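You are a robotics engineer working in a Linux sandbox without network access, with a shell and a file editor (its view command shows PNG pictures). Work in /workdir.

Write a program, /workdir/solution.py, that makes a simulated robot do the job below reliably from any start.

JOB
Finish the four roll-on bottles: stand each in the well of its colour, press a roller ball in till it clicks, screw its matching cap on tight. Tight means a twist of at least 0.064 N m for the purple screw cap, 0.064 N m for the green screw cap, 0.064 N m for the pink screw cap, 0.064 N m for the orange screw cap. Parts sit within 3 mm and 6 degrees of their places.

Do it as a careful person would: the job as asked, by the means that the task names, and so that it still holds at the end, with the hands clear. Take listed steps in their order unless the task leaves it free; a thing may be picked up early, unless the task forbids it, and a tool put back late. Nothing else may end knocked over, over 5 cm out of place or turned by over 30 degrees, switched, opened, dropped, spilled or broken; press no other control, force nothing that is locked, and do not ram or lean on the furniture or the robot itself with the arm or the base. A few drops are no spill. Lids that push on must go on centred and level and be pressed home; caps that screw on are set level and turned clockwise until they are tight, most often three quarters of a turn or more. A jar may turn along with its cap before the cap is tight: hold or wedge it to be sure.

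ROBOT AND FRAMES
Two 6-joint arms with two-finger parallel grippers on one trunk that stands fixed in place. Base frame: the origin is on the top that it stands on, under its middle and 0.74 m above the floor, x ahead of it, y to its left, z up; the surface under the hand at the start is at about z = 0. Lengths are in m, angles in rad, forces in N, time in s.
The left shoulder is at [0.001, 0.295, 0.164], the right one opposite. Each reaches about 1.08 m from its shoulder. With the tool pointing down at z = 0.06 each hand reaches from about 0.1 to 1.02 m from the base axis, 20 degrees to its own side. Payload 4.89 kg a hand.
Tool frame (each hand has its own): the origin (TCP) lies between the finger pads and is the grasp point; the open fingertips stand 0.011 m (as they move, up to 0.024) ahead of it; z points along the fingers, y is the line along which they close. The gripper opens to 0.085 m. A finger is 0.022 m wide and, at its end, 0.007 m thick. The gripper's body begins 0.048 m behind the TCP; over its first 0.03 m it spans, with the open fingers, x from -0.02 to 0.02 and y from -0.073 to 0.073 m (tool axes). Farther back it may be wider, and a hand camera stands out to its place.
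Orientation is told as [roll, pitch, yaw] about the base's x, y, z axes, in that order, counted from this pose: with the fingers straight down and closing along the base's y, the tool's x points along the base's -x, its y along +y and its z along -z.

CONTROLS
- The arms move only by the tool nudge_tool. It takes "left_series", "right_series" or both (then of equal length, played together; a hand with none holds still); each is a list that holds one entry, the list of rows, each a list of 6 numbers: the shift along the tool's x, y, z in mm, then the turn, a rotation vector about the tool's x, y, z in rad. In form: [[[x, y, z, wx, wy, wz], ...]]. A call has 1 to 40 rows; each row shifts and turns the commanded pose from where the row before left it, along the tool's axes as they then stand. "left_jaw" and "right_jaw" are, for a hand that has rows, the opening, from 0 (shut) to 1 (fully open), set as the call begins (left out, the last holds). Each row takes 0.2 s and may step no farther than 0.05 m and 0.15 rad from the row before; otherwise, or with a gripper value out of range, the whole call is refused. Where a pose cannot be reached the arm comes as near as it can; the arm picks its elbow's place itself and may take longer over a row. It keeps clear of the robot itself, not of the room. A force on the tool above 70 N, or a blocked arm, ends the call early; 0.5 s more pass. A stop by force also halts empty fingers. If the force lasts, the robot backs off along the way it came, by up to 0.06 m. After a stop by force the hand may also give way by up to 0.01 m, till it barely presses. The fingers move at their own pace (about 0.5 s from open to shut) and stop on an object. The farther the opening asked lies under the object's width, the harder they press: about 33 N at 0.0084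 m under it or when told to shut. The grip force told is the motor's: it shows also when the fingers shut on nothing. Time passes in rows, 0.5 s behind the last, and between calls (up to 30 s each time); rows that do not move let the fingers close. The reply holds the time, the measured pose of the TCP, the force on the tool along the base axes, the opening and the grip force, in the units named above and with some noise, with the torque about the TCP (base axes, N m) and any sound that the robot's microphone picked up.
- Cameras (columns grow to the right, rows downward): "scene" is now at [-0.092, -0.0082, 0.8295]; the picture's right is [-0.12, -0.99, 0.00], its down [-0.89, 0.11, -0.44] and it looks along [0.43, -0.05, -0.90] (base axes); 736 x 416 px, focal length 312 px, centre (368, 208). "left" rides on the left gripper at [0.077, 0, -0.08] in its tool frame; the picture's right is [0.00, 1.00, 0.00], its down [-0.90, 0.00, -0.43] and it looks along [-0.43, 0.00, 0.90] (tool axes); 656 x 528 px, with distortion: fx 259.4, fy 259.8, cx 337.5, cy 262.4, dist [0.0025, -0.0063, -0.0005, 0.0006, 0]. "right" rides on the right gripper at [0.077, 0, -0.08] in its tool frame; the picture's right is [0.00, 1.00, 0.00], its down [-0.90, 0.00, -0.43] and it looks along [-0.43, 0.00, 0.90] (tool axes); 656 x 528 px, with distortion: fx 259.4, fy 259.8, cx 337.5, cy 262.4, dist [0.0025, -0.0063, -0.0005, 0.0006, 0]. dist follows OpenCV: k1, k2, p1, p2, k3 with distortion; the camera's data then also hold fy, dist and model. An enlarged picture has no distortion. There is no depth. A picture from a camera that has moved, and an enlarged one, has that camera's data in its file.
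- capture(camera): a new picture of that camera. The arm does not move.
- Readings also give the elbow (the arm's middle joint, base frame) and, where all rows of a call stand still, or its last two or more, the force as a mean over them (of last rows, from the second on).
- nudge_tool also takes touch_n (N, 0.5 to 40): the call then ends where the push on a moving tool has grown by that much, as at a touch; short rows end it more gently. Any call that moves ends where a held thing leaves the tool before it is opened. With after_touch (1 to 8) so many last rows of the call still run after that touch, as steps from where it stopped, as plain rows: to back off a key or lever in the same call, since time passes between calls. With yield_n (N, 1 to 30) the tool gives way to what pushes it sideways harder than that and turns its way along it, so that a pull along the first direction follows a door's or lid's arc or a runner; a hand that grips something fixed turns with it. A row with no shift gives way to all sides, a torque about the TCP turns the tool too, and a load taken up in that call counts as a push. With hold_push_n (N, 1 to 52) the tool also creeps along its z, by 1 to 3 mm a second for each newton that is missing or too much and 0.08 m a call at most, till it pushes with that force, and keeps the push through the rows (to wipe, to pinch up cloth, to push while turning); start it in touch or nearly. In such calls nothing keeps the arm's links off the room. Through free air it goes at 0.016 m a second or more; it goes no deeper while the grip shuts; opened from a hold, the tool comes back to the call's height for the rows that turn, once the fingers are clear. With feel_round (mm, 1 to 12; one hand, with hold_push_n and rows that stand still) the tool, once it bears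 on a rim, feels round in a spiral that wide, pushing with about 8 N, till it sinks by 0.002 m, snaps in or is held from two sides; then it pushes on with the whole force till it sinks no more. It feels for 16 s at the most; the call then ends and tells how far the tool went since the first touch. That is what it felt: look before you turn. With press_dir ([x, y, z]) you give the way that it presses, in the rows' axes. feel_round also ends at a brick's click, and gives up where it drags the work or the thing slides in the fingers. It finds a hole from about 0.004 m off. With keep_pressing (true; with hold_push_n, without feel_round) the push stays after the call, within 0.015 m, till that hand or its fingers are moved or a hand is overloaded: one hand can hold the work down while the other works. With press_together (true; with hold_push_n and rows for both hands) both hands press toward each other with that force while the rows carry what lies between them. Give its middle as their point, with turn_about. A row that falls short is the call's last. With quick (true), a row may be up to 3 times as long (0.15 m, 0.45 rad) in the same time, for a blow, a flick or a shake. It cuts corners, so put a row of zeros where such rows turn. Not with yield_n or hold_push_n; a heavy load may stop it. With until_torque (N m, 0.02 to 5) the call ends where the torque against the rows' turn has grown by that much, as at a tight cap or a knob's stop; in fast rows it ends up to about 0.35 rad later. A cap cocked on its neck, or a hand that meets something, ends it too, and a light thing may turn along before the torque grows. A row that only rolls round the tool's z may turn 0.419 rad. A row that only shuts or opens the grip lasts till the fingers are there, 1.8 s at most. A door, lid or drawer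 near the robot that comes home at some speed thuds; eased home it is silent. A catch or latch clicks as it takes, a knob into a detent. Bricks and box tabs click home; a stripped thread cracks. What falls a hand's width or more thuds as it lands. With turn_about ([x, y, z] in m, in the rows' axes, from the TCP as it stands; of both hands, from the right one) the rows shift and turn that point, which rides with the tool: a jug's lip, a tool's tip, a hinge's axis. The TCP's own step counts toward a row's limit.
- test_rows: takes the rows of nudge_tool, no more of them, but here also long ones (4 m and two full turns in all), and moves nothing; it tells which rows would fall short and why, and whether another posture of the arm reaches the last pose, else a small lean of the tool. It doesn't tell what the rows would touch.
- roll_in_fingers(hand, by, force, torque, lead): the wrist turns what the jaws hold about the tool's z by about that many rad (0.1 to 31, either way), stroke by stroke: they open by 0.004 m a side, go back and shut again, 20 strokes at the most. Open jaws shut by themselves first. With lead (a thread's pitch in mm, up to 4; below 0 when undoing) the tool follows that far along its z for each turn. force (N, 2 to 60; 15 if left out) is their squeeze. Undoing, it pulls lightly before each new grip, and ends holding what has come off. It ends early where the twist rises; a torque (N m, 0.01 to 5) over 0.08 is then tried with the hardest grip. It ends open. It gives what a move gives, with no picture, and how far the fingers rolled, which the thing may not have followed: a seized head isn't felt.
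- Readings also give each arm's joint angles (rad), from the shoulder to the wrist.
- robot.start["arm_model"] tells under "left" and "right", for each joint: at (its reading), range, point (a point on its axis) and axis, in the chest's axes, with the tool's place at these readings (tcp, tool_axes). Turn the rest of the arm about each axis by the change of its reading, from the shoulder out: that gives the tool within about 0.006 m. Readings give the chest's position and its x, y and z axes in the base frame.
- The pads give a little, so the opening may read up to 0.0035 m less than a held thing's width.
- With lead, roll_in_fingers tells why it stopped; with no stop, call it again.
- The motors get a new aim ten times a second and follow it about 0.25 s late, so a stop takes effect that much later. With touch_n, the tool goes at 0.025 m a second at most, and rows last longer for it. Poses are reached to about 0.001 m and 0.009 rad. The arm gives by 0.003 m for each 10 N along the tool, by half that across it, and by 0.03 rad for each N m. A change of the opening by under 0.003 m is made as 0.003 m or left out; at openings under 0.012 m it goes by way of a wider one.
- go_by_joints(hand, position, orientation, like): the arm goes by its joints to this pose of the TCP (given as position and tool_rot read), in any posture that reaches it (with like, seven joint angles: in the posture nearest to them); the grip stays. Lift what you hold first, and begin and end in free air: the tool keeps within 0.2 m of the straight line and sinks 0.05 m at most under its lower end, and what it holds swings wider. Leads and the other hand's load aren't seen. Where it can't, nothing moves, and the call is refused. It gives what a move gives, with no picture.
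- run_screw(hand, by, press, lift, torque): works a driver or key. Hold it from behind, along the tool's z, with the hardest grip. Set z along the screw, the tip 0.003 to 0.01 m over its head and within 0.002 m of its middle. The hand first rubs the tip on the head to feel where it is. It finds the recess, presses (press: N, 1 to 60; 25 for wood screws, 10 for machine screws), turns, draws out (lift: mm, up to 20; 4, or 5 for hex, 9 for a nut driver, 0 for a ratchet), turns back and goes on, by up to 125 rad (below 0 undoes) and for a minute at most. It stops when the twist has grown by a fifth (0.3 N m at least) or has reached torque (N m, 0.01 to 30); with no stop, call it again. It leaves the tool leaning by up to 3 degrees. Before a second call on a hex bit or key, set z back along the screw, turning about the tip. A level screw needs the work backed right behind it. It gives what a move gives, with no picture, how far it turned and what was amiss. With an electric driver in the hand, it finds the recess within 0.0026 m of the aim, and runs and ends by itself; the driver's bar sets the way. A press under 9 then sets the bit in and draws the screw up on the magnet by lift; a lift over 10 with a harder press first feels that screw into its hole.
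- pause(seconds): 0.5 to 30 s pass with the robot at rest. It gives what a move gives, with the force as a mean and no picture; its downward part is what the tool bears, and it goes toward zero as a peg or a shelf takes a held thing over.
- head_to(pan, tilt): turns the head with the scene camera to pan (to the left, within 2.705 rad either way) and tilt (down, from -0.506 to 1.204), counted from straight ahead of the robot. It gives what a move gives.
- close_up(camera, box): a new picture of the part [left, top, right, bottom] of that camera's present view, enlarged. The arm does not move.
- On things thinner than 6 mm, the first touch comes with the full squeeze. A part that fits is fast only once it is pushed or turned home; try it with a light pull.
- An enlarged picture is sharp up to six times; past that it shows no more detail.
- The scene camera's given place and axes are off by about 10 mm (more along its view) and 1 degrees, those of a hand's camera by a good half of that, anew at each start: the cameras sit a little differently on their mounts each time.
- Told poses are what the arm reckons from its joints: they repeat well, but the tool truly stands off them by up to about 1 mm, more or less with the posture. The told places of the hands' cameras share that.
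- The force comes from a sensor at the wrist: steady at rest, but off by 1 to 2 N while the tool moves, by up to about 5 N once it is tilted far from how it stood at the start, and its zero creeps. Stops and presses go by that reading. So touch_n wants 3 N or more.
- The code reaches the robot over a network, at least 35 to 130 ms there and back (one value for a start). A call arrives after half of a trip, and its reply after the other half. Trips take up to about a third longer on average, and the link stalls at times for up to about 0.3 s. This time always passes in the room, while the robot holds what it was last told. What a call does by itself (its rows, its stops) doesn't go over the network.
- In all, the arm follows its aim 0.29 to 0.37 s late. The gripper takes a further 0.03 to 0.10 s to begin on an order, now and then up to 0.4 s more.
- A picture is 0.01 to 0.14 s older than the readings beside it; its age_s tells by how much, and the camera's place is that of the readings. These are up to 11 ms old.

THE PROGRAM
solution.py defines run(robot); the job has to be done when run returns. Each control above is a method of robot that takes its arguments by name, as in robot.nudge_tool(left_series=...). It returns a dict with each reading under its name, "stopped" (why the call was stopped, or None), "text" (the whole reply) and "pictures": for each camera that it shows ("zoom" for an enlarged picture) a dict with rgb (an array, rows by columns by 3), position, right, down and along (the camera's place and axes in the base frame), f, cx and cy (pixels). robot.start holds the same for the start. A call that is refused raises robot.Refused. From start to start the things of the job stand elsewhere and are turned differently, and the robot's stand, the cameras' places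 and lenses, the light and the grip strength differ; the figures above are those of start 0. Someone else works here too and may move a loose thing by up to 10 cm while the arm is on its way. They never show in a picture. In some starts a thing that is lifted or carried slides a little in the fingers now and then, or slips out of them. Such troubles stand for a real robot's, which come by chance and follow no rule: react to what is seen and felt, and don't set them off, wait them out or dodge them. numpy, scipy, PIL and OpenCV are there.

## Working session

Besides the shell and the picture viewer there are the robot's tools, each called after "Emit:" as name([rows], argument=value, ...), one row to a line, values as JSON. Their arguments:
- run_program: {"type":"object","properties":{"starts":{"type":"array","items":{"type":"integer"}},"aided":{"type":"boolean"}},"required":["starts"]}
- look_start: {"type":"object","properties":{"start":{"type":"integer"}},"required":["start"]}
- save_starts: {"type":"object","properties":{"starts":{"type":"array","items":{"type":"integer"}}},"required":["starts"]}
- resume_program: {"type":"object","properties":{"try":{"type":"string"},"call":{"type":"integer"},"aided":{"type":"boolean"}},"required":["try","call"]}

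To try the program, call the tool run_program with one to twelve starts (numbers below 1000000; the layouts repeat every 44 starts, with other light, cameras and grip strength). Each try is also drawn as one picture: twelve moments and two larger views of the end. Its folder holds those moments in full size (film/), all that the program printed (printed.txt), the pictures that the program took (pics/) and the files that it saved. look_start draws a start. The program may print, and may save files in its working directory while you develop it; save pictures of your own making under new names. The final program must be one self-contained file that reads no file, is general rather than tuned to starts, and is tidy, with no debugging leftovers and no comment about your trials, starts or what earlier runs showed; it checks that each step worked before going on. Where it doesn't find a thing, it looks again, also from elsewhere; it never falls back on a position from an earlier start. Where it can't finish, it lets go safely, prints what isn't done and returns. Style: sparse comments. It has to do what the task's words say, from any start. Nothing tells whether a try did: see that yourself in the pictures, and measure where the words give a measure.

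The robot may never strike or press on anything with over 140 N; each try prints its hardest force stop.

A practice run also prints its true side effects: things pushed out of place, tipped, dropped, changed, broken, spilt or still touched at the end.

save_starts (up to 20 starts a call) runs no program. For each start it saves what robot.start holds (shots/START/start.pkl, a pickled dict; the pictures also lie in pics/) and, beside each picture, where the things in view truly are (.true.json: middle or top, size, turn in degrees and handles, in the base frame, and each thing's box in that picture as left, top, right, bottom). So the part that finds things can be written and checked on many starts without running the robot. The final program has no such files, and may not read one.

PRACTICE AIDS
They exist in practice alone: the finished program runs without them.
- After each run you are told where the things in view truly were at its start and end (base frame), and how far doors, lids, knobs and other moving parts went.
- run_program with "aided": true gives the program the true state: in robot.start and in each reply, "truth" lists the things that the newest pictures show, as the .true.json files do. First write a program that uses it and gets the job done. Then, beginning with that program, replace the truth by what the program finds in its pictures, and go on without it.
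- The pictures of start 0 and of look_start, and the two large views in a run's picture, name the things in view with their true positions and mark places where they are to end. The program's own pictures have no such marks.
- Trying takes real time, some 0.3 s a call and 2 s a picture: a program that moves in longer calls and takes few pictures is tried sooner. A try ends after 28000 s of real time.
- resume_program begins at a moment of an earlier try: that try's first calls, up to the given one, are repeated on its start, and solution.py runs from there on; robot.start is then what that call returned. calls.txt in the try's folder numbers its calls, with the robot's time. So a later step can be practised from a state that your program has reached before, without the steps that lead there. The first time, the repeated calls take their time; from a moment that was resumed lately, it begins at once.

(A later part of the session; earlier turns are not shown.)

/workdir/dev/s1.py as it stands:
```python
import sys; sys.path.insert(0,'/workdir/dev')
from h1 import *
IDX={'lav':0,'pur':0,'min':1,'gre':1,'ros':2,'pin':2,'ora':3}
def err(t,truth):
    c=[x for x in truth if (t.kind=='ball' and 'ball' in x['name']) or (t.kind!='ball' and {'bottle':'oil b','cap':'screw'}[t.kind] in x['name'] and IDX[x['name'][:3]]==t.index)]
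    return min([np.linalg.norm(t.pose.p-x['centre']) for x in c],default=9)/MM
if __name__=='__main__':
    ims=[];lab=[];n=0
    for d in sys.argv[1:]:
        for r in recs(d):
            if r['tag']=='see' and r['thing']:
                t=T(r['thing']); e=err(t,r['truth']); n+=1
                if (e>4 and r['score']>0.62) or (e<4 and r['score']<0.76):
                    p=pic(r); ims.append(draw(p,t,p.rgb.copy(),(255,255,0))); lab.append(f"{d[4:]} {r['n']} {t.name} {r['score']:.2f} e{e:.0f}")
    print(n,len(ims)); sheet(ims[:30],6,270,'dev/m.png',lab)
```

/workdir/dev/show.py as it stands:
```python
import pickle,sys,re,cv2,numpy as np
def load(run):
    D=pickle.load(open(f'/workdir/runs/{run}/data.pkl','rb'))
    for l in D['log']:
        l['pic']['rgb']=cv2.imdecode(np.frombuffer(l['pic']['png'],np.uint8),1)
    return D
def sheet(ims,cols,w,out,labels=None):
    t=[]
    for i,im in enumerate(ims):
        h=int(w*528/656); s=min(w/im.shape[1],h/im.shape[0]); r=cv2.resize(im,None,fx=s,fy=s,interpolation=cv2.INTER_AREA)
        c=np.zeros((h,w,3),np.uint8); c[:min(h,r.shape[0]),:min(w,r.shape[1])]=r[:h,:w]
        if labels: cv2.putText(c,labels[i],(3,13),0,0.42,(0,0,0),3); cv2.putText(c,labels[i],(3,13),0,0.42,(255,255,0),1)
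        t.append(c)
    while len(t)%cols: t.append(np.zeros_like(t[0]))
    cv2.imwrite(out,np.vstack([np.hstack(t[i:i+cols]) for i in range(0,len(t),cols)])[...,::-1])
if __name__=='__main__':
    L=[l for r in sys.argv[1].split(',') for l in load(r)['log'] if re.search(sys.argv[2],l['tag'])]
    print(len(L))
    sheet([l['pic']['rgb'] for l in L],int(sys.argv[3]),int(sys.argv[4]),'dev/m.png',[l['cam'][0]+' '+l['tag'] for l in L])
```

```bash
cd /workdir; cat src/c_vision.py
```

```text
# ---------------------------------------------------------------- pictures

def ramp(x, middle, width):
    return np.clip(0.5 + (x - middle) / width, 0, 1)


@dataclass
class Picture:
    rgb: np.ndarray
    pose: Pose
    f: float
    centre: np.ndarray

    def pixels(self, local):
        return self.centre + self.f * local[..., :2] / np.maximum(local[..., 2:], 0.01)

    def project(self, points):
        return self.pixels(self.pose.to_local(points))

    def on_level(self, pixel, z):
        ray = self.pose.R @ np.r_[(pixel - self.centre) / self.f, 1]
        return self.pose.p + ray * (z - self.pose.p[2]) / min(ray[2], -0.01)

    def scale_at(self, point):
        return self.f / max(self.pose.to_local(point)[2], 0.01)

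    def shows(self, pixels, border=1):
        return ((pixels > border) & (pixels < np.array(self.rgb.shape[1::-1]) - 1 - border)).all(-1)

    @cached_property
    def smooth(self):
        return cv2.GaussianBlur(self.rgb.astype(np.float32) + 2, (0, 0), 1.0)

    @staticmethod
    def surroundings(channel):
        coarse = cv2.resize(np.minimum(channel, 255).astype(np.uint8), None, fx=0.1, fy=0.1, interpolation=cv2.INTER_AREA)
        return cv2.resize(np.float32(cv2.medianBlur(coarse, 31)), channel.shape[::-1])

    @staticmethod
    def novelty(red, blue):
        """How seldom each pixel's colour occurs in a ring round the picture's middle, from 0 to 1."""
        cells = tuple(np.clip(40 * channel + 80, 0, 159).astype(int) for channel in (red, blue))
        rows, columns = np.indices(red.shape)
        ring = np.abs(np.hypot(rows - rows.mean(), columns - columns.mean()) / len(red) - 0.28) < 0.04
        counts = np.bincount((160 * cells[0] + cells[1])[ring], minlength=160 ** 2).reshape(160, 160)
        return ramp(-np.log10(cv2.GaussianBlur(counts / ring.sum(), (0, 0), 1.0) + 1e-9), 3.2, 0.8)[cells]

    @cached_property
    def tints(self):
        """For each shade, how much each pixel looks like it, from 0 to 1."""
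        hue, saturation, value = cv2.split(cv2.cvtColor(self.smooth, cv2.COLOR_RGB2HSV))
        light = value / self.surroundings(value)
        red, blue = (np.log(self.smooth[..., k] / self.smooth[..., 1]) for k in (0, 2))

        def within(low, high):
            return ramp((high - low) / 2 - np.abs((hue - (low + high) / 2 + 180) % 360 - 180), 0, 8)

        # Shaded faces are lit warmly by the table, so a dark purple has the hue of a bright pink.
        rosy = ramp(red + blue, 0.46, 0.16) * ramp(blue, -0.16, 0.15) * ramp(red, 0.07, 0.1)
        bluish = ramp(blue - 0.4 * red - 0.2 * np.log(light), 0.23, 0.12)
        tints = {"purple": rosy * bluish * ramp(light, 0.2, 0.25),
                 "pink": rosy * (1 - bluish) * ramp(light, 0.45, 0.25),
                 "green": within(68, 158) * ramp(saturation, 0.24, 0.16) * ramp(light, 0.15, 0.25),
                 "orange": within(17, 48) * ramp(saturation + 0.12 * np.log2(light), 0.7, 0.2) * ramp(light, 0.35, 0.25)}
        tints["glass"] = within(335, 394) * ramp(saturation, 0.2, 0.2) * ramp(-light, -0.7, 0.3) * (1 - tints["pink"])
        pale = np.log(self.smooth.min(-1) / self.surroundings(self.smooth.min(-1)))
        tints["white"], tints["dull white"] = ramp(pale, 0.45, 1.0), ramp(pale, 0.2, 1.2)

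        # Gloss and shade wash a cap's colour out; a faint cast counts too if the background lacks it.
        unclaimed = self.novelty(red, blue) * ramp(np.hypot(red, blue), 0.3, 0.15) * (1 - sum(tints[c] for c in COLOURS)).clip(0)
        for colour, cast in zip(COLOURS, np.radians([72, 235, 20, 308])):
            faint = unclaimed * ramp(np.cos(np.arctan2(blue, red) - cast), 0.86, 0.08)
            tints[colour + " cap"] = tints[colour] + np.float32(0.75 * faint)
        return tints

    def blobs(self, shade, z):
        """Middle pixel, place on the level z and area there of each patch of a shade."""
        mask = cv2.morphologyEx((self.tints[shade] > 0.5).astype(np.uint8), cv2.MORPH_CLOSE, np.ones((3, 3)))
        found = []
        for contour in cv2.findContours(mask, cv2.RETR_EXTERNAL, cv2.CHAIN_APPROX_SIMPLE)[0]:
            moments = cv2.moments(cv2.convexHull(contour))
            if moments["m00"] > 6:
                pixel = np.array([moments["m10"], moments["m01"]]) / moments["m00"]
                place = self.on_level(pixel, z)
                found.append((pixel, place, moments["m00"] / self.scale_at(place) ** 2))
        return found


def sample(image, pixels):
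    grid = pixels.reshape(len(pixels), -1, 2).astype(np.float32)
    values = cv2.remap(image, grid, None, cv2.INTER_LINEAR, borderMode=cv2.BORDER_REPLICATE)
    return values.reshape(pixels.shape[:-1] + image.shape[2:])


def cuboid(x, y, z):
    return np.array(list(product(x, y, z)), float) * MM


def rings(radius, *levels):
    return np.concatenate([turn("z", np.arange(32) * np.pi / 16) @ [radius, 0, z] for z in levels]) * MM


BOTTLE_GLASS = [cuboid((-12.3, 12.3), (-12.3, 12.3), (-35.3, 20.3)), rings(8.8, 20, 35.5)]
BOTTLE_LABEL = cuboid([12.6], (-10.3, 10.3), (-22.8, 17.2))
BLOCK_LABELS = [cuboid((-23.1, 23.1), (-8.1, 8.1), [0]) + [x, LABEL_Y, BLOCK_TOP] for x in WELL_X]


def patches(thing, eye):
    """The convex parts of a thing that show from eye: (shade, points in the thing's frame)."""
    if thing.kind == "cap":
        return [(thing.tint, rings(12, -15.5, 15.5))]
    if thing.kind == "ball":
        parts = [rings(7, 8)] if thing.attitude == "upright" else [rings(7, -1, 8), rings(8, -3, -1), rings(5.6, -11, -3)]
        return [(thing.tint, part) for part in parts] + [("glass", np.r_[rings(4.5, 8), rings(2.5, 11.2)])]
    eye = thing.pose.to_local(eye)
    faces = [R for R in turn("z", np.arange(4) * np.pi / 2) if unit(eye - 0.0125 * R[:, 0]) @ R[:, 0] > 0.1]
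    return [("glass", part) for part in BOTTLE_GLASS] + [(thing.shade, BOTTLE_LABEL @ R.T) for R in faces]


def outline(picture, frame, parts, count=56):
    """Points spread along the joint outline of convex parts, with their outward normals in the picture."""
    corners = [picture.pixels(frame.to_world(part)).astype(np.float32) for part in parts]
    points, normals = [], []
    for part, pixels in zip(parts, corners):
        hull = cv2.convexHull(pixels, returnPoints=False)[:, 0]
        ahead = np.roll(hull, -1)
        sides = pixels[ahead] - pixels[hull]
        lengths = np.linalg.norm(sides, axis=1)
        stops = (np.arange(count) + 0.5) / count * lengths.sum()
        k = np.searchsorted(np.cumsum(lengths), stops)
        share = (1 - (np.cumsum(lengths)[k] - stops) / lengths[k])[:, None]
        outward = unit(sides[k, ::-1] * [1, -1])
        others = [cv2.convexHull(other) for other in corners if other is not pixels]
        free = [all(cv2.pointPolygonTest(other, tuple(pixel), False) < 0 for other in others)
                for pixel in pixels[hull[k]] + share * sides[k] + outward]
        points.append((part[hull[k]] + share * (part[ahead[k]] - part[hull[k]]))[free])
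        normals.append(outward[free])
    return np.concatenate(points), np.concatenate(normals)


def find_edges(picture, shade, local, normals, reach):
    """Looks along the normals for where a shade ends: the pixels, which of them are clear, and the scale."""
    pixels, scale = picture.pixels(local), picture.f / max(local[:, 2].mean(), 0.02)
    gap = int(np.clip(0.0012 * scale, 3, 10))
    half = int(2 * max(reach * scale, 2)) + gap
    steps = np.arange(-half, half + 1) / 2
    lines = pixels[:, None] + steps[:, None] * normals[:, None]
    tint, colour = sample(picture.tints[shade], lines), sample(picture.smooth, lines)
    drop = np.maximum(tint[:, :-2 * gap] - tint[:, 2 * gap:], 0)
    response = drop * np.linalg.norm(colour[:, 2:] - colour[:, :-2], axis=-1)[:, gap - 1:1 - gap]
    peak = response.argmax(1)
    near = response ** 4 * (np.abs(np.arange(response.shape[1]) - peak[:, None]) <= 3) + 1e-12
    targets = pixels + (near @ steps[gap:-gap] / near.sum(1))[:, None] * normals
    return targets, (drop[np.arange(len(peak)), peak] > 0.2) & picture.shows(targets, gap), scale


def fit_edges(pictures, parts, place, start, reaches, stiffness, lowest=-1.0):
    """Adjusts the numbers x till the parts' outlines, from the height lowest up, meet the edges in the pictures.

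    place(x) gives the parts' frame as each camera sees it. Also returns the share of the outlines that fit."""
    x = np.array(start, float)
    for reach in reaches:
        found, total = [], 0
        for (k, frame), shade in product(enumerate(place(x)), {shade for shade, _ in parts}):
            points, normals = outline(pictures[k], frame, [part for name, part in parts if name == shade])
            targets, good, scale = find_edges(pictures[k], shade, frame.to_world(points), normals, reach)
            good &= points[:, 2] > lowest
            total += (points[:, 2] > lowest).sum()
            found.append((k, points[good], targets[good], normals[good] / scale / MM))

        def misses(y):
            frames = place(y)
            return np.concatenate([((pictures[k].pixels(frames[k].to_world(points)) - targets) * normals).sum(1)
                                   for k, points, targets, normals in found])

        x = least_squares(lambda y: np.r_[misses(y), (y - start) * stiffness], x, loss="cauchy",
                          f_scale=0.15 * reach / MM, x_scale=1 / np.array(stiffness), max_nfev=15).x
    return x, (np.abs(misses(x)) < 0.6).sum() / total


# ---------------------------------------------------------------- the block and the leaflet

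def find_labels(picture):
    """The pixels of the block's labels, by their colour's index: at least three in a row at the wells' pitch."""
    blobs = [[(pixel, place) for pixel, place, area in picture.blobs(colour, BLOCK_TOP) if 2e-4 < area < 11e-4]
             for colour in COLOURS]
    best = {}
    for first, last in ((0, 3), (0, 2), (1, 3)):
        for (_, a), (_, b) in product(blobs[first], blobs[last]):
            pitch = (b - a) / (last - first)
            if abs(np.linalg.norm(pitch) / 0.056 - 1) < 0.09 and pitch[1] < 0:
                row = {k: pixel for k in range(4) for pixel, place in blobs[k]
                       if np.linalg.norm(place - a - (k - first) * pitch) < 0.005}
                best = max(best, row, key=len)
    return best if len(best) >= 3 else {}


def block_from_labels(picture, labels):
    places = np.array([picture.on_level(pixel, BLOCK_TOP) for pixel in labels.values()])
    (dx, dy), (x, y) = np.polyfit(WELL_X[list(labels)], places[:, :2], 1)
    return flat_pose(x, y, 0, np.arctan2(dy, dx)) @ flat_pose(0, -LABEL_Y, 0, 0)


def small_motion(x):
    return Pose(x[:3], Rotation.from_rotvec(x[3:]).as_matrix())


def calibrate(pictures, site):
    """The block's pose, the camera's offset from its told pose, and how well both fit the pictures."""
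    labels = [find_labels(picture) for picture in pictures]
    stiffness = np.array([10, 10, 1, 30, 30, 30, 15, 15, 15.0])

    def place(x):
        return [(picture.pose @ small_motion(x[3:])).inverse() @ flat_pose(x[0], x[1], 0, x[2]) for picture in pictures]

    def misses(x):
        return np.concatenate([picture.pixels(frame.to_world(BLOCK_LABELS[k].mean(0))) - pixel
                               for picture, frame, row in zip(pictures, place(x), labels) for k, pixel in row.items()]
                              + [(x - start) * stiffness])

    start = np.r_[site.p[:2], site.yaw, np.zeros(6)]
    x = least_squares(misses, start, loss="soft_l1", x_scale=1 / stiffness).x
    x, share = fit_edges(pictures, list(zip(COLOURS, BLOCK_LABELS)), place, x, (0.003, 0.0015, 0.001), stiffness)
    return flat_pose(x[0], x[1], 0, x[2]), small_motion(x[3:]), share


def find_leaflet(picture, site):
    """The middle of the pale sheet's lower edge, and how clearly its edges stand out from the table."""
    wood = (picture.smooth[..., 0] - picture.smooth[..., 2]) / picture.smooth.sum(-1)
    slope = np.array([0, np.cos(LEAFLET_SLOPE), np.sin(LEAFLET_SLOPE)])
    lower = [([x, 0, 0.002], [0, 0.002, 0]) for x in np.linspace(-0.2, 0.2, 41)]
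    sides = [([0.21 * side, 0, 0.002] + up * slope, [-0.002 * side, 0, 0])
             for side in (-1, 1) for up in np.linspace(0.003, 0.06, 12)]
    points, inward = np.array(lower + sides).transpose(1, 0, 2)

    def best_of(*ranges):
        grid = np.array(list(product(*ranges)))
        shift, R = np.c_[grid[:, :2], np.zeros(len(grid))][:, None], turn("z", grid[:, 2]).transpose(0, 2, 1)
        outside, inside = (picture.project(site.to_world((points + sign * inward) @ R + shift)) for sign in (-1, 1))
        contrast = np.clip(sample(wood, outside) - sample(wood, inside), -0.08, 0.08) * picture.shows(outside)
        return grid[contrast.mean(1).argmax()], contrast.mean(1).max() / 0.08

    (_, y, yaw), _ = best_of([0], np.arange(0.16, 0.225, 0.002), np.arange(-0.1, 0.1, 0.008))
    around = np.linspace(-1, 1, 9)
    (x, rise, yaw), _ = best_of(np.arange(-0.16, 0.16, 0.002), y + np.arange(-0.014, 0.015, 0.002), [yaw])
    (x, y, yaw), contrast = best_of(x + 0.003 * around, rise + 0.003 * around, yaw + 0.01 * around)
    return site @ flat_pose(x, y, 0, yaw), contrast


# ---------------------------------------------------------------- bottles, balls and caps

SURFACES = {BLOCK_TOP: (0, 0, 0.12, 0.04), RACK_TOP: (0.235, 0.09, 0.09, 0.0125),
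            BOARD_TOP: (0, 0.02, 0.35, 0.135), 0.0: (0, 0, 9, 9)}


def may_rest_on(site, point, level, doubt):
    """Whether a thing with its middle there, give or take the doubt, can rest on that level clear of higher ones."""
    x, y, _ = site.to_local(point)
    inside = {top: min(dx - abs(x - mx), dy - abs(y - my)) for top, (mx, my, dx, dy) in SURFACES.items()}
    return inside[level] > -doubt and all(depth < doubt - 0.008 for top, depth in inside.items() if top > level)


def stencil(picture, thing, shrink, origin):
    """Weights that reward a thing's shades inside its outline and count them against it just outside."""
    canvas = np.zeros((141, 141), np.uint8)
    for shade, points in patches(thing, picture.pose.p):
        pixels = (picture.project(thing.pose.to_world(points)) + 0.5) * shrink - 0.5 - origin
        corners = cv2.convexHull((8 * pixels).round().astype(np.int32))
        cv2.fillConvexPoly(canvas, corners, 1 if shade == "glass" else 2, shift=3)
    rim = (cv2.dilate(canvas, np.ones((7, 7))) > 0) & (canvas == 0)
    weights = {thing.tint: (canvas == 2) - 0.5 * (canvas == 1) - 0.5 * rim, "glass": 0.5 * (canvas == 1)}
    return weights, (canvas == 2).sum() + 0.5 * (canvas == 1).sum()


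def sharpness(picture, thing):
    """How much of a thing's silhouette runs along sharp changes in the picture, from 0 to 1."""
    parts = patches(thing, picture.pose.p)
    points, normals = outline(picture, picture.pose.inverse() @ thing.pose,
                              [part for shade, part in parts if shade == parts[0][0]])
    steps = np.linspace(-1, 1, 7) * max(0.0012 * picture.scale_at(thing.pose.p), 3)
    pixels = picture.project(thing.pose.to_world(points))
    colour = np.log(sample(picture.smooth, pixels[:, None] + steps[:, None] * normals[:, None]) + 12)
    change = np.linalg.norm(colour[:, 2:] - colour[:, :-2], axis=-1)
    return ramp(change.max(1) - change.min(1), 0.15, 0.2).mean()


def recognise(picture, site, index, pixel, kinds):
    """The thing of one of these kinds that best explains what is near a pixel, and its score up to 1."""
    shrink = min(1.0, 1000 / picture.scale_at(picture.on_level(pixel, 0.03)))
    maps = {shade: np.pad(cv2.resize(tint, None, fx=shrink, fy=shrink, interpolation=cv2.INTER_AREA), 120)
            for shade, tint in picture.tints.items()}
    origin = (np.clip(pixel, 0, picture.rgb.shape[1::-1]) * shrink).astype(int) - 70

    def match(thing, slack):
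        weights, total = stencil(picture, thing, shrink, origin)
        (x, y), size = origin + 120 - slack, 141 + 2 * slack
        response = sum(cv2.matchTemplate(maps[shade][y:y + size, x:x + size], np.float32(weight), cv2.TM_CCORR)
                       for shade, weight in weights.items())
        _, gain, _, spot = cv2.minMaxLoc(response)
        return gain / max(total, 1), (np.array(spot) - slack) / shrink

    results = [(0.0, None)]
    for kind, lying, level in product(kinds, (False, True), SURFACES):
        socket = kind == "ball" and not lying and level == RACK_TOP
        height = SOCKETS[0, 2] if socket else level + HALF[kind][0 if lying else 2]
        if not may_rest_on(site, picture.on_level(pixel, height), level, 0.014):
            continue

        def resting(yaw, shift=0):
            return Thing(kind, index, (lying_pose if lying else flat_pose)(*picture.on_level(pixel + shift, height), yaw))

        span = (180 if kind == "cap" else 360) if lying else 90 if kind == "bottle" else 1
        trials = [(*match(resting(yaw), 18), yaw) for yaw in np.radians(np.arange(0, span, 10))]
        guesses = [resting(yaw, shift) for _, shift, yaw in sorted(trials, key=lambda trial: -trial[0])[:5:2]]
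        for guess in [guesses[0], reversed_thing(guesses[0])] if lying and kind == "bottle" else guesses + [
                reversed_thing(guess) for guess in guesses if lying and kind == "ball"]:
            thing, share = refine(picture, guess)
            unlikely = 0.02 * (level != BOARD_TOP and not socket) + 0.06 * (not may_rest_on(site, thing.pose.p, level, 0.003))
            filled = match(thing, 0)[0] + 0.3 * (kind == "ball")
            results.append((min((filled + 2 * share + 2 * sharpness(picture, thing)) / 5, filled + 0.35) - unlikely, thing))
    return max(results, key=lambda result: result[0])[::-1]


def reversed_thing(thing):
    """The same thing end for end, with its coloured part staying in place."""
    shift = {"bottle": 2 * BOTTLE_LABEL[:, 2].mean(), "ball": -0.003, "cap": 0.0}[thing.kind]
    return replace(thing, pose=thing.pose @ Pose(shift * UP, turn("x", np.pi)))


def refine(picture, thing, lowest=-1.0):
    """Shifts and turns a thing on its surface till it fits its edges; also returns the share that fits."""
    parts = [part for part in patches(thing, picture.pose.p) if part[0] != "glass"]
    if not parts:
        return thing, 0.0

    def pose(x):
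        return Pose(thing.pose.p + [x[0], x[1], 0], turn("z", x[2]) @ thing.pose.R)

    x, share = fit_edges([picture], parts, lambda x: [picture.pose.inverse() @ pose(x)], np.zeros(3),
                         (0.004, 0.002, 0.001), [50, 50, 1], lowest)
    return replace(thing, pose=pose(x)), share


def orient_cap(picture, cap):
    """The cap with z toward its closed end, going by the end in view; None if that end shows too little."""
    eye = cap.pose.to_local(picture.pose.p)
    end = np.sign(eye[2])
    value = picture.smooth.max(-1)
    middle, rim = (np.median(sample(value, picture.project(cap.pose.to_world(points))))
                   for points in (np.r_[rings(3, 15.5 * end), rings(6, 15.5 * end)], rings(10.3, 15.5 * end)))
    if unit(eye - end * HALF["cap"][2] * UP)[2] * end < 0.3 or 0.75 < middle / rim < 0.87:
        return None
    return cap if (middle / rim > 0.8) == (end > 0) else reversed_thing(cap)
```

```bash
cd /workdir; cat src/b_plan.py src/d_move.py
```

```text
# ---------------------------------------------------------------- arms and obstacles

JOINT_LOW = np.array([-2.9, -1.6, 0.3, -1.1, 0.35, -2.98])
JOINT_HIGH = np.array([2.9, 1.9, 2.8, 4.7, 2.8, 2.98])
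WRIST_TO_TCP = 0.242


def arm_base(hand):
    return np.array([0.06, 0.42 * SIDE[hand], 0.164])


def arm_plane(hand, heading):
    c, s, zero = np.cos(heading), np.sin(heading), np.zeros_like(heading)
    return np.stack([c, s, zero], -1), SIDE[hand] * np.stack([s, -c, zero], -1)


def forward(hand, q):
    """Tool positions, tool rotations and link capsules (end, end, radius) for joint angles q."""
    ahead, across = arm_plane(hand, -SIDE[hand] * q[..., 0])
    lift, bend, flex, tilt, spin = (q[..., i, None] for i in range(1, 6))
    shoulder = arm_base(hand) + 0.138 * across
    elbow = shoulder + 0.425 * (np.sin(lift) * ahead + np.cos(lift) * UP)
    fore = elbow - 0.131 * across
    wrist1 = fore + 0.392 * (np.sin(lift + bend) * ahead + np.cos(lift + bend) * UP)
    dip = lift + bend - flex
    link = np.cos(dip) * ahead - np.sin(dip) * UP
    wrist2 = wrist1 + 0.127 * across
    wrist3 = wrist2 + 0.1 * link
    z = np.cos(tilt) * across - np.sin(tilt) * (np.sin(dip) * ahead + np.cos(dip) * UP)
    x = -np.cos(spin) * link + SIDE[hand] * np.sin(spin) * np.cross(z, link)
    links = [(shoulder - 0.1 * across, shoulder + 0.02 * across, 0.062), (shoulder, elbow, 0.054),
             (elbow + 0.02 * across, fore + 0.01 * across, 0.06), (fore, wrist1, 0.043),
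             (wrist1 - 0.02 * across, wrist2, 0.044), (wrist2 - 0.025 * link, wrist3, 0.044),
             (wrist3 - 0.025 * z, wrist3 + 0.1 * z, 0.044)]
    return wrist3 + WRIST_TO_TCP * z, np.stack([x, np.cross(z, x), z], -1), links


def inverse(hand, p, R):
    """Joint angles of the elbow-up posture; NaN where the pose is out of reach."""
    z = R[..., 2]
    w = p - WRIST_TO_TCP * z - arm_base(hand)
    with np.errstate(invalid="ignore"):
        reach = np.sqrt(w[..., 0] ** 2 + w[..., 1] ** 2 - 0.134 ** 2)
        heading = wrap(np.arctan2(w[..., 1], w[..., 0]) + SIDE[hand] * np.arctan2(0.134, reach))
        ahead, across = arm_plane(hand, heading)
        tilt = np.arccos((z * across).sum(-1))
        dip = np.arctan2(-(z * ahead).sum(-1), -z[..., 2])
        out, high = reach - 0.1 * np.cos(dip), w[..., 2] + 0.1 * np.sin(dip)
        bend = np.arccos((out ** 2 + high ** 2 - 0.425 ** 2 - 0.392 ** 2) / (2 * 0.425 * 0.392))
        lift = np.arctan2(out, high) - np.arctan2(0.392 * np.sin(bend), 0.425 + 0.392 * np.cos(bend))
        link = np.cos(dip)[..., None] * ahead - np.sin(dip)[..., None] * UP
        spin = np.arctan2(SIDE[hand] * (R[..., 0] * np.cross(z, link)).sum(-1), -(R[..., 0] * link).sum(-1))
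    return np.stack([-SIDE[hand] * heading, lift, bend, lift + bend - dip, tilt, spin], -1)


def joints_at(hand, poses):
    return inverse(hand, np.array([pose.p for pose in poses]), np.array([pose.R for pose in poses]))


def fingertip(opening):
    return np.interp(opening, [0.02, 0.035, 0.05, 0.085], [0.0244, 0.0232, 0.0212, 0.011])


def hand_spheres(opening):
    """Rows of x, y, z, radius in the tool frame."""
    gap, tip = opening / 2 / MM, fingertip(opening) / MM
    half = [(x, gap + 3.3, tip - back, 3.5) for x in (-7.5, 0, 7.5) for back in (3.5, 12, 23)]
    half += [(0, gap + 7, tip - back, 7.5) for back in (14, 26, 38)]
    half += [(0, gap + 14, -36, 18), (0, 45, -62, 22), (0, 42, -85, 23), (80, 9, -101, 20)]
    middle = [(0, 0, -70, 24), (0, 0, -112, 42), (-38, 0, -103, 25), (52, 0, -115, 20)]
    return np.array(half + [(x, -y, z, r) for x, y, z, r in half] + middle) * MM


def thing_spheres(kind, pose):
    radius = HALF[kind][0] * (1.3 if kind == "bottle" else 1.1)
    along = np.linspace(-1, 1, 5) * (HALF[kind][2] - 0.6 * radius)
    return np.c_[pose.p + np.outer(along, pose.R[:, 2]), np.full(5, radius)]


def box(frame, x, y, z, margin=0.0):
    """A rounded box is (pose, half sizes, radius)."""
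    span = np.array([x, y, z], float)
    return Pose(frame.to_world(span.mean(1)), frame.R), np.diff(span)[:, 0] / 2, margin


def capsule(a, b, radius):
    a, b = np.array(a, float), np.array(b, float)
    z = unit(b - a)
    x = unit(np.cross(z, [0.31, 0.57, 0.76]))
    return Pose((a + b) / 2, np.c_[x, np.cross(z, x), z]), np.array([0, 0, np.linalg.norm(b - a) / 2]), radius


def thing_box(thing):
    rounding = 0.002 if thing.kind == "bottle" else 0.5 * HALF[thing.kind][0]
    return thing.pose, HALF[thing.kind] - rounding, rounding


def leaflet_box(site, leaflet):
    """leaflet is the middle of the sheet's lower edge; until it is measured, all its usual places count."""
    foot, half = (leaflet, 0.21) if leaflet else (site @ flat_pose(-0.012, 0.162, 0, 0), 0.325)
    return box(foot @ Pose(np.zeros(3), turn("x", LEAFLET_SLOPE)), (-half, half), (0, 0.297), (-0.05, 0), 0.005)


def fixed_obstacles(site, leaflet):
    base = flat_pose(0, 0, 0, 0)
    return [box(site, (-2, 2), (-2, 2), (-1, 0)),
            box(site, (-0.35, 0.35), (-0.115, 0.155), (-1, BOARD_TOP)),
            box(site, (-0.122, 0.122), (-0.042, 0.042), (-1, BLOCK_TOP)),
            box(site, (0.145, 0.325), (0.0775, 0.1025), (-1, RACK_TOP)),
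            box(site, (-2, 2), (0.42, 2), (-1, 2), 0.02),                # back wall
            box(site, (0.655, 2), (-2, 2), (-1, 2), 0.02),               # side wall
            box(site, (0.575, 1), (-1, -0.21), (0.32, 0.36), 0.02),      # towel bar
            box(site, (0.55, 1), (-1, -0.38), (-1, 0.36), 0.02),         # towel
            leaflet_box(site, leaflet),
            capsule([0, 0, -0.05], [0, 0, 0.06], 0.06),                  # the head's pole
            box(base, (-0.09, 0.075), (-0.03, 0.03), (0.085, 0.115), 0.01),
            capsule([0.005, 0, 0.1], [-0.09, 0, 0.8], 0.035),
            capsule([-0.09, -0.04, 0.84], [-0.09, 0.04, 0.84], 0.07)]


def column(hand):
    return capsule(arm_base(hand) - 0.164 * UP, arm_base(hand) + 0.01 * UP, 0.078)


def arm_obstacles(hand, q):
    p, R, links = forward(hand, q)
    return [capsule(a, b, radius + 0.012) for a, b, radius in links] + [
        box(Pose(p, R), (-0.02, 0.02), (-0.07, 0.07), (-0.1, 0.025), 0.015),
        box(Pose(p, R), (-0.055, 0.1), (-0.04, 0.04), (-0.14, -0.08), 0.015)]


def distances(points, boxes):
    """Signed distance from each point to each rounded box."""
    axes = np.stack([pose.R for pose, _, _ in boxes], -1).astype(np.float32)
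    origins = np.stack([pose.p @ pose.R for pose, _, _ in boxes], -1).astype(np.float32)
    halves = np.stack([half for _, half, _ in boxes], -1).astype(np.float32)
    flat = points.reshape(-1, 3).astype(np.float32)
    over = [np.abs(flat @ axes[:, i] - origins[i]) - halves[i] for i in range(3)]
    outside = np.sqrt(sum(np.maximum(o, 0) ** 2 for o in over))
    inside = np.minimum(np.maximum(np.maximum(over[0], over[1]), over[2]), 0)
    radii = np.array([radius for _, _, radius in boxes], np.float32)
    return (outside + inside - radii).reshape(points.shape[:-1] + (len(boxes),))


def segment_distance(points, a, b):
    span = (b - a)[:, None]
    offset = points - a[:, None]
    share = np.clip((offset * span).sum(-1) / (span * span).sum(-1), 0, 1)
    return np.linalg.norm(offset - share[..., None] * span, axis=-1)


def clearance(hand, q, spheres, obstacles):
    """The least gap that the arm and its hand keep at each posture; -1 outside the joints' range."""
    gaps = np.full(len(q), -1.0)
    valid = np.flatnonzero(((q > JOINT_LOW) & (q < JOINT_HIGH)).all(-1))
    for start in range(0, len(valid), 100):
        part = valid[start:start + 100]
        p, R, links = forward(hand, q[part])
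        points, radii = [p[:, None] + spheres[:, :3] @ R.transpose(0, 2, 1)], [spheres[:, 3]]
        for (a, b, radius), count in zip(links[::-1], (4, 3, 4, 9, 4, 8, 2)):
            points.append(a[:, None] + np.linspace(0, 1, count)[:, None] * (b - a)[:, None])
            radii.append(np.full(count, radius))
        points, radii = np.concatenate(points, 1), np.concatenate(radii)
        gap = distances(points, obstacles).min(-1) - radii
        tool, wrist = len(spheres), len(spheres) + 11
        post = np.broadcast_to(arm_base(hand), p.shape)
        own_parts = [(post - 0.164 * UP, post + 0.01 * UP, 0.078)] + links
        for (a, b, radius), count, spare in zip(own_parts, [wrist] * 3 + [tool] * 3, (0.012, 0.02, 0.016, 0.008, 0.008, 0.008)):
            own = segment_distance(points[:, :count], a, b) - radii[:count] - radius - spare
            gap[:, :count] = np.minimum(gap[:, :count], own)
        gaps[part] = gap.min(-1)
    return gaps


def straight(a, b, step=0.045, swing=0.14):
    """Poses from a (left out) to b."""
    vector = Rotation.from_matrix(a.R.T @ b.R).as_rotvec()
    count = max(1, int(np.ceil(max(np.linalg.norm(b.p - a.p) / step, np.linalg.norm(vector) / swing))))
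    return [Pose(a.p + share * (b.p - a.p), a.R @ Rotation.from_rotvec(share * vector).as_matrix())
            for share in np.arange(1, count + 1) / count]


def by_joints(hand, a, b, step=0.045, swing=0.14):
    """Poses along the straight line in joint space from a (left out) to b."""
    share = np.linspace(0, 1, 41)
    p, R, _ = forward(hand, a + share[:, None] * (b - a))
    turns = Rotation.from_matrix(R[:-1].transpose(0, 2, 1) @ R[1:]).magnitude()
    effort = np.r_[0, np.cumsum(np.maximum(np.linalg.norm(np.diff(p, axis=0), axis=1) / step, turns / swing) + 1e-9)]
    share = np.interp(np.linspace(0, effort[-1], int(np.ceil(effort[-1])) + 1)[1:], effort, share)
    p, R, _ = forward(hand, a + share[:, None] * (b - a))
    return [Pose(*pair) for pair in zip(p, R)]


def lowest_point(pose, spheres):
    return (pose.to_world(spheres[:, :3])[:, 2] - spheres[:, 3]).min()


def plan_route(hand, start, goal, spheres, obstacles, rng, direct=True):
    """Poses that lead from start to goal clear of everything, or None."""
    ends = clearance(hand, joints_at(hand, [start, goal]), spheres, obstacles)

    def is_clear(route, margin):
        fine = [pose for a, b in zip([start] + route, route) for pose in straight(a, b, 0.016, 0.075)]
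        q = joints_at(hand, [start] + fine)
        if not np.abs(np.diff(q, axis=0)).max() < 0.25:
            return False
        needed = np.full(len(fine), margin)
        for end, gap in zip((start, goal), ends):
            away = np.array([np.linalg.norm(pose.p - end.p) + 0.1 * np.abs(pose.R - end.R).max() for pose in fine])
            needed = np.minimum(needed, gap - 0.002 + 0.1 * away)
        return (clearance(hand, q[1:], spheres, obstacles) >= needed).all()

    def raised(pose, floor):
        return pose.moved(max(0.0, floor - lowest_point(pose, spheres)) * UP)

    def through(floor, stops):
        first, last = raised(start, floor), raised(goal, floor)
        q = joints_at(hand, [first] + stops + [last])
        if np.isnan(q).any():
            return None
        middle = [pose for a, b in zip(q, q[1:]) for pose in by_joints(hand, a, b)]
        if min(lowest_point(pose, spheres) for pose in middle) < min(floor, 0.095) - 0.002:
            return None
        return (straight(start, first) if first.p[2] > start.p[2] else []) + middle + (
            straight(last, goal) if last.p[2] > goal.p[2] else [])

    distance, angle = apart(start, goal)
    if direct and distance < 0.08 and angle < 0.5 and is_clear(straight(start, goal), 0.008):
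        return straight(start, goal)
    for floor in (0.1, 0.115, 0.135, 0.17, 0.22, 0.3) if direct else ():
        route = through(floor, [])
        if route and is_clear(route, 0.012):
            return route
    for attempt in range(120):
        stops = []
        for share in ((0.5,), (0.2, 0.8))[attempt % 2]:
            p = start.p + share * (goal.p - start.p) + rng.normal(0, [0.1, 0.1, 0.04])
            p[2] = max(p[2], rng.uniform(0.16, 0.4))
            stops.append(Pose(p, tool_rotation(rng.uniform(-2.2, 2.2), rng.normal(0, 0.25))))
        if clearance(hand, joints_at(hand, stops), spheres, obstacles).min() > 0.02:
            route = through(rng.choice([0.0, 0.1, 0.1, 0.15, 0.22]), stops)
            if route and is_clear(route, 0.012 if attempt < 60 else 0.005):
                return route
    return None


# ---------------------------------------------------------------- grasps and places

APPROACH, LIFT = 0.055, 0.06


@dataclass
class Grasp:
    hand: str
    tool: Pose
    width: float
    opening: float
    cost: float


def grasp_shapes(thing, leans, spins):
    """Tool poses round a thing, with width and cost. The lean is the hand's angle from the thing's z."""
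    along = {"bottle": 4, "cap": 1, "ball": 4.5 if thing.attitude == "lying" else 2.6}[thing.kind] * MM
    for lean, spin in product(leans, spins):
        R = thing.pose.R @ tool_rotation(spin, lean)
        if R[2, 2] > -0.45 or abs(R[2, 1]) > 0.55:
            continue
        pinch = thing.pose.p + along * thing.pose.R[:, 2]
        if thing.kind == "ball":                # so small that only the low corner of a tilted finger gets at it
            pinch = pinch + 7 * MM * R[2, 0] * R[:, 0]
        for depth in (3,) if thing.kind == "ball" else (6, 3.5, 1):
            if thing.kind == "cap" and depth < 3 and abs(np.sin(2 * lean)) < 0.8:
                continue
            tool = Pose(pinch + (depth * MM - fingertip(GRIP_WIDTH[thing.kind])) * R[:, 2], R)
            yield tool, GRIP_WIDTH[thing.kind], 0.1 * (6 - depth) + 4 * abs(R[2, 1])


def end_grasp_shapes(thing):
    """A lying thing taken by its two ends, for when its sides cannot be reached."""
    axis, width = thing.pose.R[:, 2], 2 * HALF[thing.kind][2]
    for flip, tilt, shift, depth in product((0, np.pi), np.radians([0, 25, -25]), (0, 5, -5), (5, 2, -1)):
        R = tool_rotation(np.arctan2(axis[1], axis[0]) + np.pi / 2 + flip, tilt)
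        p = thing.pose.p + shift * MM * R[:, 0] + (depth * MM - fingertip(width)) * R[:, 2]
        if depth > 0 or thing.kind == "cap":
            yield Pose(p, R), width, (1 if thing.kind == "cap" else 3) + 0.15 * (6 - depth) + 0.1 * abs(shift)


def candidate_shapes(thing, purpose):
    """purpose: "seat" (along the axis, for fitting), "tip" (for a quarter turn) or "shift"."""
    count = 4 if thing.kind == "bottle" else 12 if thing.attitude == "lying" else 24
    spins = np.arange(count) * 2 * np.pi / count
    if purpose == "seat":
        return list(grasp_shapes(thing, [0.0], spins))
    if purpose == "tip":
        leans = np.radians([45, -45, 38, -38, 52, -52, 60, -60] if thing.kind != "ball" else [30, -30, 36, -36])
        leans = np.pi - leans if thing.attitude == "inverted" else leans
        return [(tool, width, cost + 2 * abs(-tool.R[2, 2] - 0.707))
                for tool, width, cost in grasp_shapes(thing, leans, spins) if abs(tool.R[2, 1]) < 0.1]
    shapes = list(grasp_shapes(thing, np.radians(np.arange(-180, 180, 15)), spins[::2] if count == 24 else spins))
    if thing.attitude == "lying":
        shapes += end_grasp_shapes(thing)
    else:
        shapes = [shape for shape in shapes if abs(shape[0].R[2, 1]) < 0.1]
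    return [(tool, width, cost + 4 * (1 + tool.R[2, 2])) for tool, width, cost in shapes]


def stroke_clearance(hand, tools, opening, obstacles):
    """For each tool pose, the least gap on the way in along z and on the way up."""
    spheres = hand_spheres(opening)
    p, R = np.array([tool.p for tool in tools]), np.array([tool.R for tool in tools])
    q = inverse(hand, p, R)
    gap = clearance(hand, q, spheres, obstacles)
    for back, rise, spare in ((APPROACH, 0, 0.004), (0, LIFT, 0.004), (0.02, 0, 0), (0, 0.02, 0)):
        ok = np.flatnonzero(gap > 0)
        other = inverse(hand, p[ok] - back * R[ok, :, 2] + rise * UP, R[ok])
        gap[ok] = np.where(np.abs(other - q[ok]).max(-1) < 1, np.minimum(
            gap[ok], clearance(hand, other, spheres, obstacles) - spare), -1)
    return gap, q


def find_grasps(hand, thing, purpose, obstacles):
    shapes = candidate_shapes(thing, purpose)
    found = []
    for spare, penalty in ((0.016, 0), (0.007, 1.0)):
        for width in {width for _, width, _ in shapes}:
            group = [shape for shape in shapes if shape[1] == width]
            opening = min(width + spare, 0.085)
            gaps, q = stroke_clearance(hand, [tool for tool, _, _ in group], opening, obstacles)
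            found += [Grasp(hand, tool, width, opening, cost + penalty + 250 * max(0, 0.006 - gap) + strain)
                      for (tool, _, cost), gap, strain in zip(group, gaps, awkwardness(q)) if gap > 0.0015]
        if len(found) > 3:
            break
    return sorted(found, key=lambda grasp: grasp.cost)


def awkwardness(q):
    return 0.15 * np.abs(q[:, 5]) + 4 * np.maximum(np.abs(q[:, 5]) - 2.6, 0) + 4 * np.maximum(q[:, 2] - 2.6, 0)


def free_spots(site, obstacles, near):
    """Roomy places on the board with their costs, the best first."""
    grid = np.array(list(product(np.arange(-0.3, 0.301, 0.03), np.arange(-0.075, 0.11, 0.03), [0.03])))
    points = site.to_world(grid)
    room = distances(points, obstacles[2:]).min(-1)
    cost = 2 * np.linalg.norm(points - near, axis=1) + 40 * np.maximum(0.075 - room, 0)
    cost += 8 * np.maximum(0.24 - points[:, 0], 0)
    chosen = []
    for k in np.argsort(cost):
        if room[k] > 0.035 and all(np.linalg.norm(points[k] - points[j]) > 0.05 for j in chosen):
            chosen.append(k)
    return [(points[k] * [1, 1, 0], cost[k]) for k in chosen[:14]]


def find_rests(grasp, thing, purpose, site, obstacles):
    """Where and how to set a grasped thing down on the board: (cost, tool pose, thing) triples."""
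    held = grasp.tool.inverse() @ thing.pose
    axis = held.R[:, 2]
    attitude = thing.attitude
    if purpose == "tip":
        attitude = "upright" if attitude == "lying" else "lying"
    wanted = {"upright": 1, "lying": 0, "inverted": -1}[attitude]
    tilts = [0.0] if abs(axis[1]) > 0.7 else wrap(np.arange(4) * np.pi / 2 - np.arctan2(-axis[0], -axis[2]))
    tilts = [t for t in tilts if abs(t) < 1.15 and abs((tool_rotation(0, t) @ axis)[2] - wanted) < 0.2]
    height = BOARD_TOP + HALF[thing.kind][0 if attitude == "lying" else 2]
    options = []
    for (spot, cost), yaw, tilt in product(free_spots(site, obstacles, thing.pose.p), np.arange(-6, 6) * np.pi / 6, tilts):
        R = tool_rotation(yaw, tilt)
        options.append((cost, Pose(spot + height * UP - R @ held.p, R)))
    if not options:
        return []
    gaps, q = stroke_clearance(grasp.hand, [tool for _, tool in options], grasp.width + 0.014, obstacles)
    travel = np.abs(q - joints_at(grasp.hand, [grasp.tool])).max(-1)
    rests = [(cost + strain + 0.3 * way + 250 * max(0, 0.005 - gap), tool, replace(thing, pose=tool @ held))
             for (cost, tool), gap, way, strain in zip(options, gaps, travel, awkwardness(q)) if gap > 0.0015]
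    return sorted(rests, key=lambda rest: rest[0])


# ---------------------------------------------------------------- moving the arms

SLIDE = 0.012       # room that is left for a load to slide in the fingers


class Arms:
    """Keeps the commanded poses and what is known of the workplace, and moves without collisions."""

    def __init__(self, robot):
        self.robot = robot
        self.reading = robot.start
        self.commanded = {hand: self.measured(hand) for hand in SIDE}
        self.opening = {hand: self.width(hand) for hand in SIDE}
        self.load = {hand: None for hand in SIDE}
        self.site = self.leaflet = None
        self.things = {}
        self.heard = ""
        self.rng = np.random.default_rng(0)

    def measured(self, hand):
        R = Rotation.from_euler("xyz", self.reading[hand + "_tool_rot"]).as_matrix() @ tool_rotation(0.0)
        return Pose(np.array(self.reading[hand + "_position"], float), R)

    def width(self, hand):
        return self.reading[hand + "_width"]

    def joints(self, hand):
        return joints_at(hand, [self.measured(hand)])[0]

    def obstacles(self, hand, skip=(), other_arm=False):
        boxes = fixed_obstacles(self.site, self.leaflet) + [column(OTHER[hand])]
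        boxes += [thing_box(thing) for key, thing in self.things.items() if key not in skip]
        return boxes + (arm_obstacles(OTHER[hand], self.joints(OTHER[hand])) if other_arm else [])

    def spheres(self, hand, opening=None):
        spheres = hand_spheres(self.opening[hand])
        if opening is not None:
            spheres = np.r_[spheres, hand_spheres(opening)]
        load = self.load[hand]
        if load is None:
            return spheres
        return np.r_[spheres, thing_spheres(load.kind, load.pose), thing_spheres(load.kind, load.pose.moved(SLIDE * UP))]

    def rows(self, hand, poses):
        steps = [a.inverse() @ b for a, b in zip([self.commanded[hand]] + poses, poses)]
        return [[*map(float, step.p / MM), *map(float, Rotation.from_matrix(step.R).as_rotvec())] for step in steps]

    def follow(self, hand, poses, opening=None, **options):
        """Plays the poses as rows; returns why the move stopped, or None."""
        if opening is not None:
            self.opening[hand] = opening
            options[hand + "_jaw"] = float(np.clip(opening / 0.085, 0, 1))
        for start in range(0, len(poses), 40):
            part = poses[start:start + 40]
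            try:
                self.reading = self.robot.nudge_tool(**{hand + "_series": [self.rows(hand, part)]}, **options)
            except self.robot.Refused as refusal:
                raise Trouble(f"a move was refused: {refusal}") from refusal
            self.heard += "".join(line for line in self.reading["text"].splitlines() if line.startswith("heard"))
            if self.reading["stopped"]:
                self.commanded[hand] = self.measured(hand)
                return self.reading["stopped"]
            self.commanded[hand] = part[-1]
        return None

    def resync(self, hand):
        """In free air the measured pose scatters round the commanded one, so it corrects its drift."""
        told, reckoned = self.measured(hand), self.commanded[hand]
        distance, angle = apart(told, reckoned)
        if distance > 0.01 or angle > 0.04:
            self.commanded[hand] = told
            raise Trouble(f"the {hand} arm fell short of its goal")
        error = Rotation.from_matrix(reckoned.R.T @ told.R).as_rotvec()
        self.commanded[hand] = Pose(reckoned.p + 0.7 * (told.p - reckoned.p),
                                    reckoned.R @ Rotation.from_rotvec(0.4 * error).as_matrix())

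    def glide(self, hand, goal, opening=None, step=0.045):
        self.travel(hand, straight(self.commanded[hand], goal, step), opening)

    def set_jaws(self, hand, opening, rows=1):
        self.follow(hand, [self.commanded[hand]] * rows, opening)

    def route(self, hand, goal, opening=None, skip=()):
        obstacles = self.obstacles(hand, skip, other_arm=True)
        for direct in (True, False, False):
            route = plan_route(hand, self.commanded[hand], goal, self.spheres(hand, opening), obstacles, self.rng, direct)
            if route is None or self.is_in_reach(hand, route):
                return route
        return None

    def is_in_reach(self, hand, route):
        sketch = route[::-int(np.ceil(len(route) / 40))][::-1]
        try:
            return "fall short" not in self.robot.test_rows(**{hand + "_series": [self.rows(hand, sketch)]})["text"]
        except self.robot.Refused:
            return False

    def travel(self, hand, route, opening=None):
        stopped = self.follow(hand, route, opening)
        if stopped:
            raise Trouble(stopped)
        self.resync(hand)

    def go(self, hand, goal, opening=None, then=(), skip=()):
        """Takes a hand to the goal, first parking the other arm clear of it and of the poses that follow."""
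        self.park(OTHER[hand], [goal, *then])
        route = self.route(hand, goal, opening, skip)
        if route is None:
            self.park(OTHER[hand], [goal, *then, self.commanded[hand]], wanted=0.2)
            route = self.route(hand, goal, opening, skip)
        if route is None:
            raise NoWay(f"no clear way for the {hand} hand")
        self.travel(hand, route, opening)

    def park(self, hand, poses, wanted=0.04):
        """Unless it already is, moves an arm well clear of the other hand's poses and of the block."""
        other = OTHER[hand]
        over_block = Pose(self.site.p + 0.2 * UP, tool_rotation(0.0))
        busy = [shape for q in joints_at(other, [*poses, over_block]) if not np.isnan(q).any()
                for shape in arm_obstacles(other, q)]
        now = self.joints(hand)
        stands = np.array([now] + [[swing, lift, reach - lift, reach, np.pi / 2, 0] for swing, lift, reach in
                                   product(np.arange(-1.2, 0.7, 0.3), (-0.75, -0.45, -0.15), (1.05, 1.35, 1.65))])
        spheres = hand_spheres(0.085)
        room = self.room_for(hand, stands, busy)
        if room[0] > wanted:
            return
        safe = clearance(hand, stands, spheres, self.obstacles(hand, other_arm=True)) > 0.02
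        cost = 0.02 * np.abs(stands - now)[:, :3].max(-1) - np.minimum(room, max(wanted, 0.12))
        for k in [k for k in np.argsort(cost) if safe[k] and room[k] > room[0] + 0.005][:4]:
            route = self.route(hand, Pose(*forward(hand, stands[k])[:2]))
            if route:
                return self.travel(hand, route)

    @staticmethod
    def room_for(hand, q, obstacles):
        p, _, links = forward(hand, q)
        links = links + [(links[-1][1], p, 0.08)]
        share = np.linspace(0, 1, 7)[:, None, None]
        return np.min([distances(a + share * (b - a), obstacles).min((0, 2)) - radius for a, b, radius in links], 0)
```

```bash
cd /workdir; ls -la runs/024_start4 runs/024_start6; cat dev/c3.py; cat dev/s4.py; cat dev/h1.py
```

```text
runs/024_start4:
total 1804
drwxr-xr-x  2 agent agent    4096 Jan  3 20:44 .
drwxr-xr-x 61 agent agent    4096 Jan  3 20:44 ..
-rw-r--r--  1 agent agent   31594 Jan  1  1970 calls.txt
-rw-r--r--  1 agent agent 1650115 Jan  1  1970 film.png
-rw-r--r--  1 agent agent   65114 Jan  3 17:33 log.txt
-rw-r--r--  1 agent agent     543 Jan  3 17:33 printed.txt
-rw-r--r--  1 agent agent   84937 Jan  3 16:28 solution.py

runs/024_start6:
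total 1756
drwxr-xr-x  2 agent agent    4096 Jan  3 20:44 .
drwxr-xr-x 61 agent agent    4096 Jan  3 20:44 ..
-rw-r--r--  1 agent agent   19956 Jan  1  1970 calls.txt
-rw-r--r--  1 agent agent 1641074 Jan  1  1970 film.png
-rw-r--r--  1 agent agent   35413 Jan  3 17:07 log.txt
-rw-r--r--  1 agent agent     266 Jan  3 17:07 printed.txt
-rw-r--r--  1 agent agent   84937 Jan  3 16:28 solution.py
import sys; sys.path.insert(0,'/workdir/dev')
from clean import *
import pickle
def recs(d):
    f=open(f'/workdir/runs/{d}/recs.pkl','rb')
    while True:
        try: yield pickle.load(f)
        except EOFError: return
def pic(r): return Picture(cv2.imdecode(np.frombuffer(r['png'],np.uint8),1), Pose(*r['pose']), r['f'], r['centre'])
if __name__=='__main__':
    np.set_printoptions(suppress=True, precision=2)
    for d in sys.argv[1:]:
        R=[r for r in recs(d) if r['tag']=='cal']
        for n in sorted({r['n'] for r in R}):
            g=[r for r in R if r['n']==n]
            b,m,sh=calibrate([pic(r) for r in g],Pose(*g[0]['site']))
            T=[t for t in g[0]['truth'] if 'block' in t['name'] or 'holder' in t['name']]
            print(d,n,b.p/MM,np.degrees(b.yaw).round(2),m.p/MM,np.degrees(Rotation.from_matrix(m.R).as_rotvec()),round(sh,2),[(t['name'],t['centre'],t['yaw']) for t in T])
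import sys,os,time; sys.path.insert(0,'/workdir/dev')
from s1 import *
import clean
ims=[];lab=[]
for a in sys.argv[1:]:
  d,ns=a.split(':')
  for r in recs(d):
    if r['tag']=='see' and str(r['n']) in ns.split(','):
        p=pic(r); old=clean.refine; L=[]
        def rf(picture,thing,lowest=-1):
            o=old(picture,thing,lowest); L.append((thing,)+o); return o
        clean.refine=rf; t,sc=recognise(p,Pose(*r['site']),r['index'],r['pixel'],r['kinds']); clean.refine=old
        c=p.project(t.pose.p).astype(int); h=int(p.scale_at(t.pose.p)*(0.05 if t.kind=='bottle' else 0.028)); crop=lambda im: np.pad(im,((h,h),(h,h),(0,0)))[c[1]:c[1]+2*h,c[0]:c[0]+2*h]
        ims.append(crop(np.uint8(255*np.dstack([p.tints[t.tint],p.tints['glass'],p.tints['glass']]).clip(0,1)))); lab.append(f'{a} {sc:.2f}')
        for g,th,sh in L:
            if th.kind==t.kind:
                ims.append(crop(draw(p,th,draw(p,g,p.rgb.copy(),(0,255,255)),(255,255,0)))); lab.append(f"{th.attitude} z{th.pose.p[2]*1000:.0f} {sh:.2f} {sharpness(p,th):.2f} e{err(th,r['truth']):.1f}")
        print([ (x['name'],x['centre'],x['tilt'],x['yaw']) for x in r['truth'] if np.linalg.norm(t.pose.p-x['centre'])<0.02])
sheet(ims,5,320,'dev/m.png',lab)
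import sys; sys.path.insert(0,'/workdir/dev')
from c3 import *
from show import sheet
def draw(p,t,im,col):
    for sh,pts in patches(t,p.pose.p):
        if sh!='glass': cv2.polylines(im,[cv2.convexHull(p.project(t.pose.to_world(pts)).round().astype(np.int32))],True,col,1,cv2.LINE_AA)
    return im
def T(t): return Thing(t[0],t[1],Pose(t[2],t[3]))
if __name__=='__main__':
    ims=[];lab=[]
    for a in sys.argv[1:]:
        d,ns=a.split(':'); ns=[int(n) for n in ns.split(',')]
        for r in recs(d):
            if r['n'] in ns:
                p=pic(r); im=p.rgb.copy()
                if r['tag']=='held':
                    load=T(r['load']); draw(p,replace(load,pose=Pose(*r['tool'])@load.pose),im,(0,255,255))
                if r.get('thing'): draw(p,T(r['thing']),im,(255,255,0))
                ims.append(im); lab.append(f"{d} {r['n']} {r['tag']} {r.get('score',0):.2f}")
    sheet(ims,3 if len(ims)<=9 else 4,500 if len(ims)<=9 else 400,'dev/m.png',lab)
```

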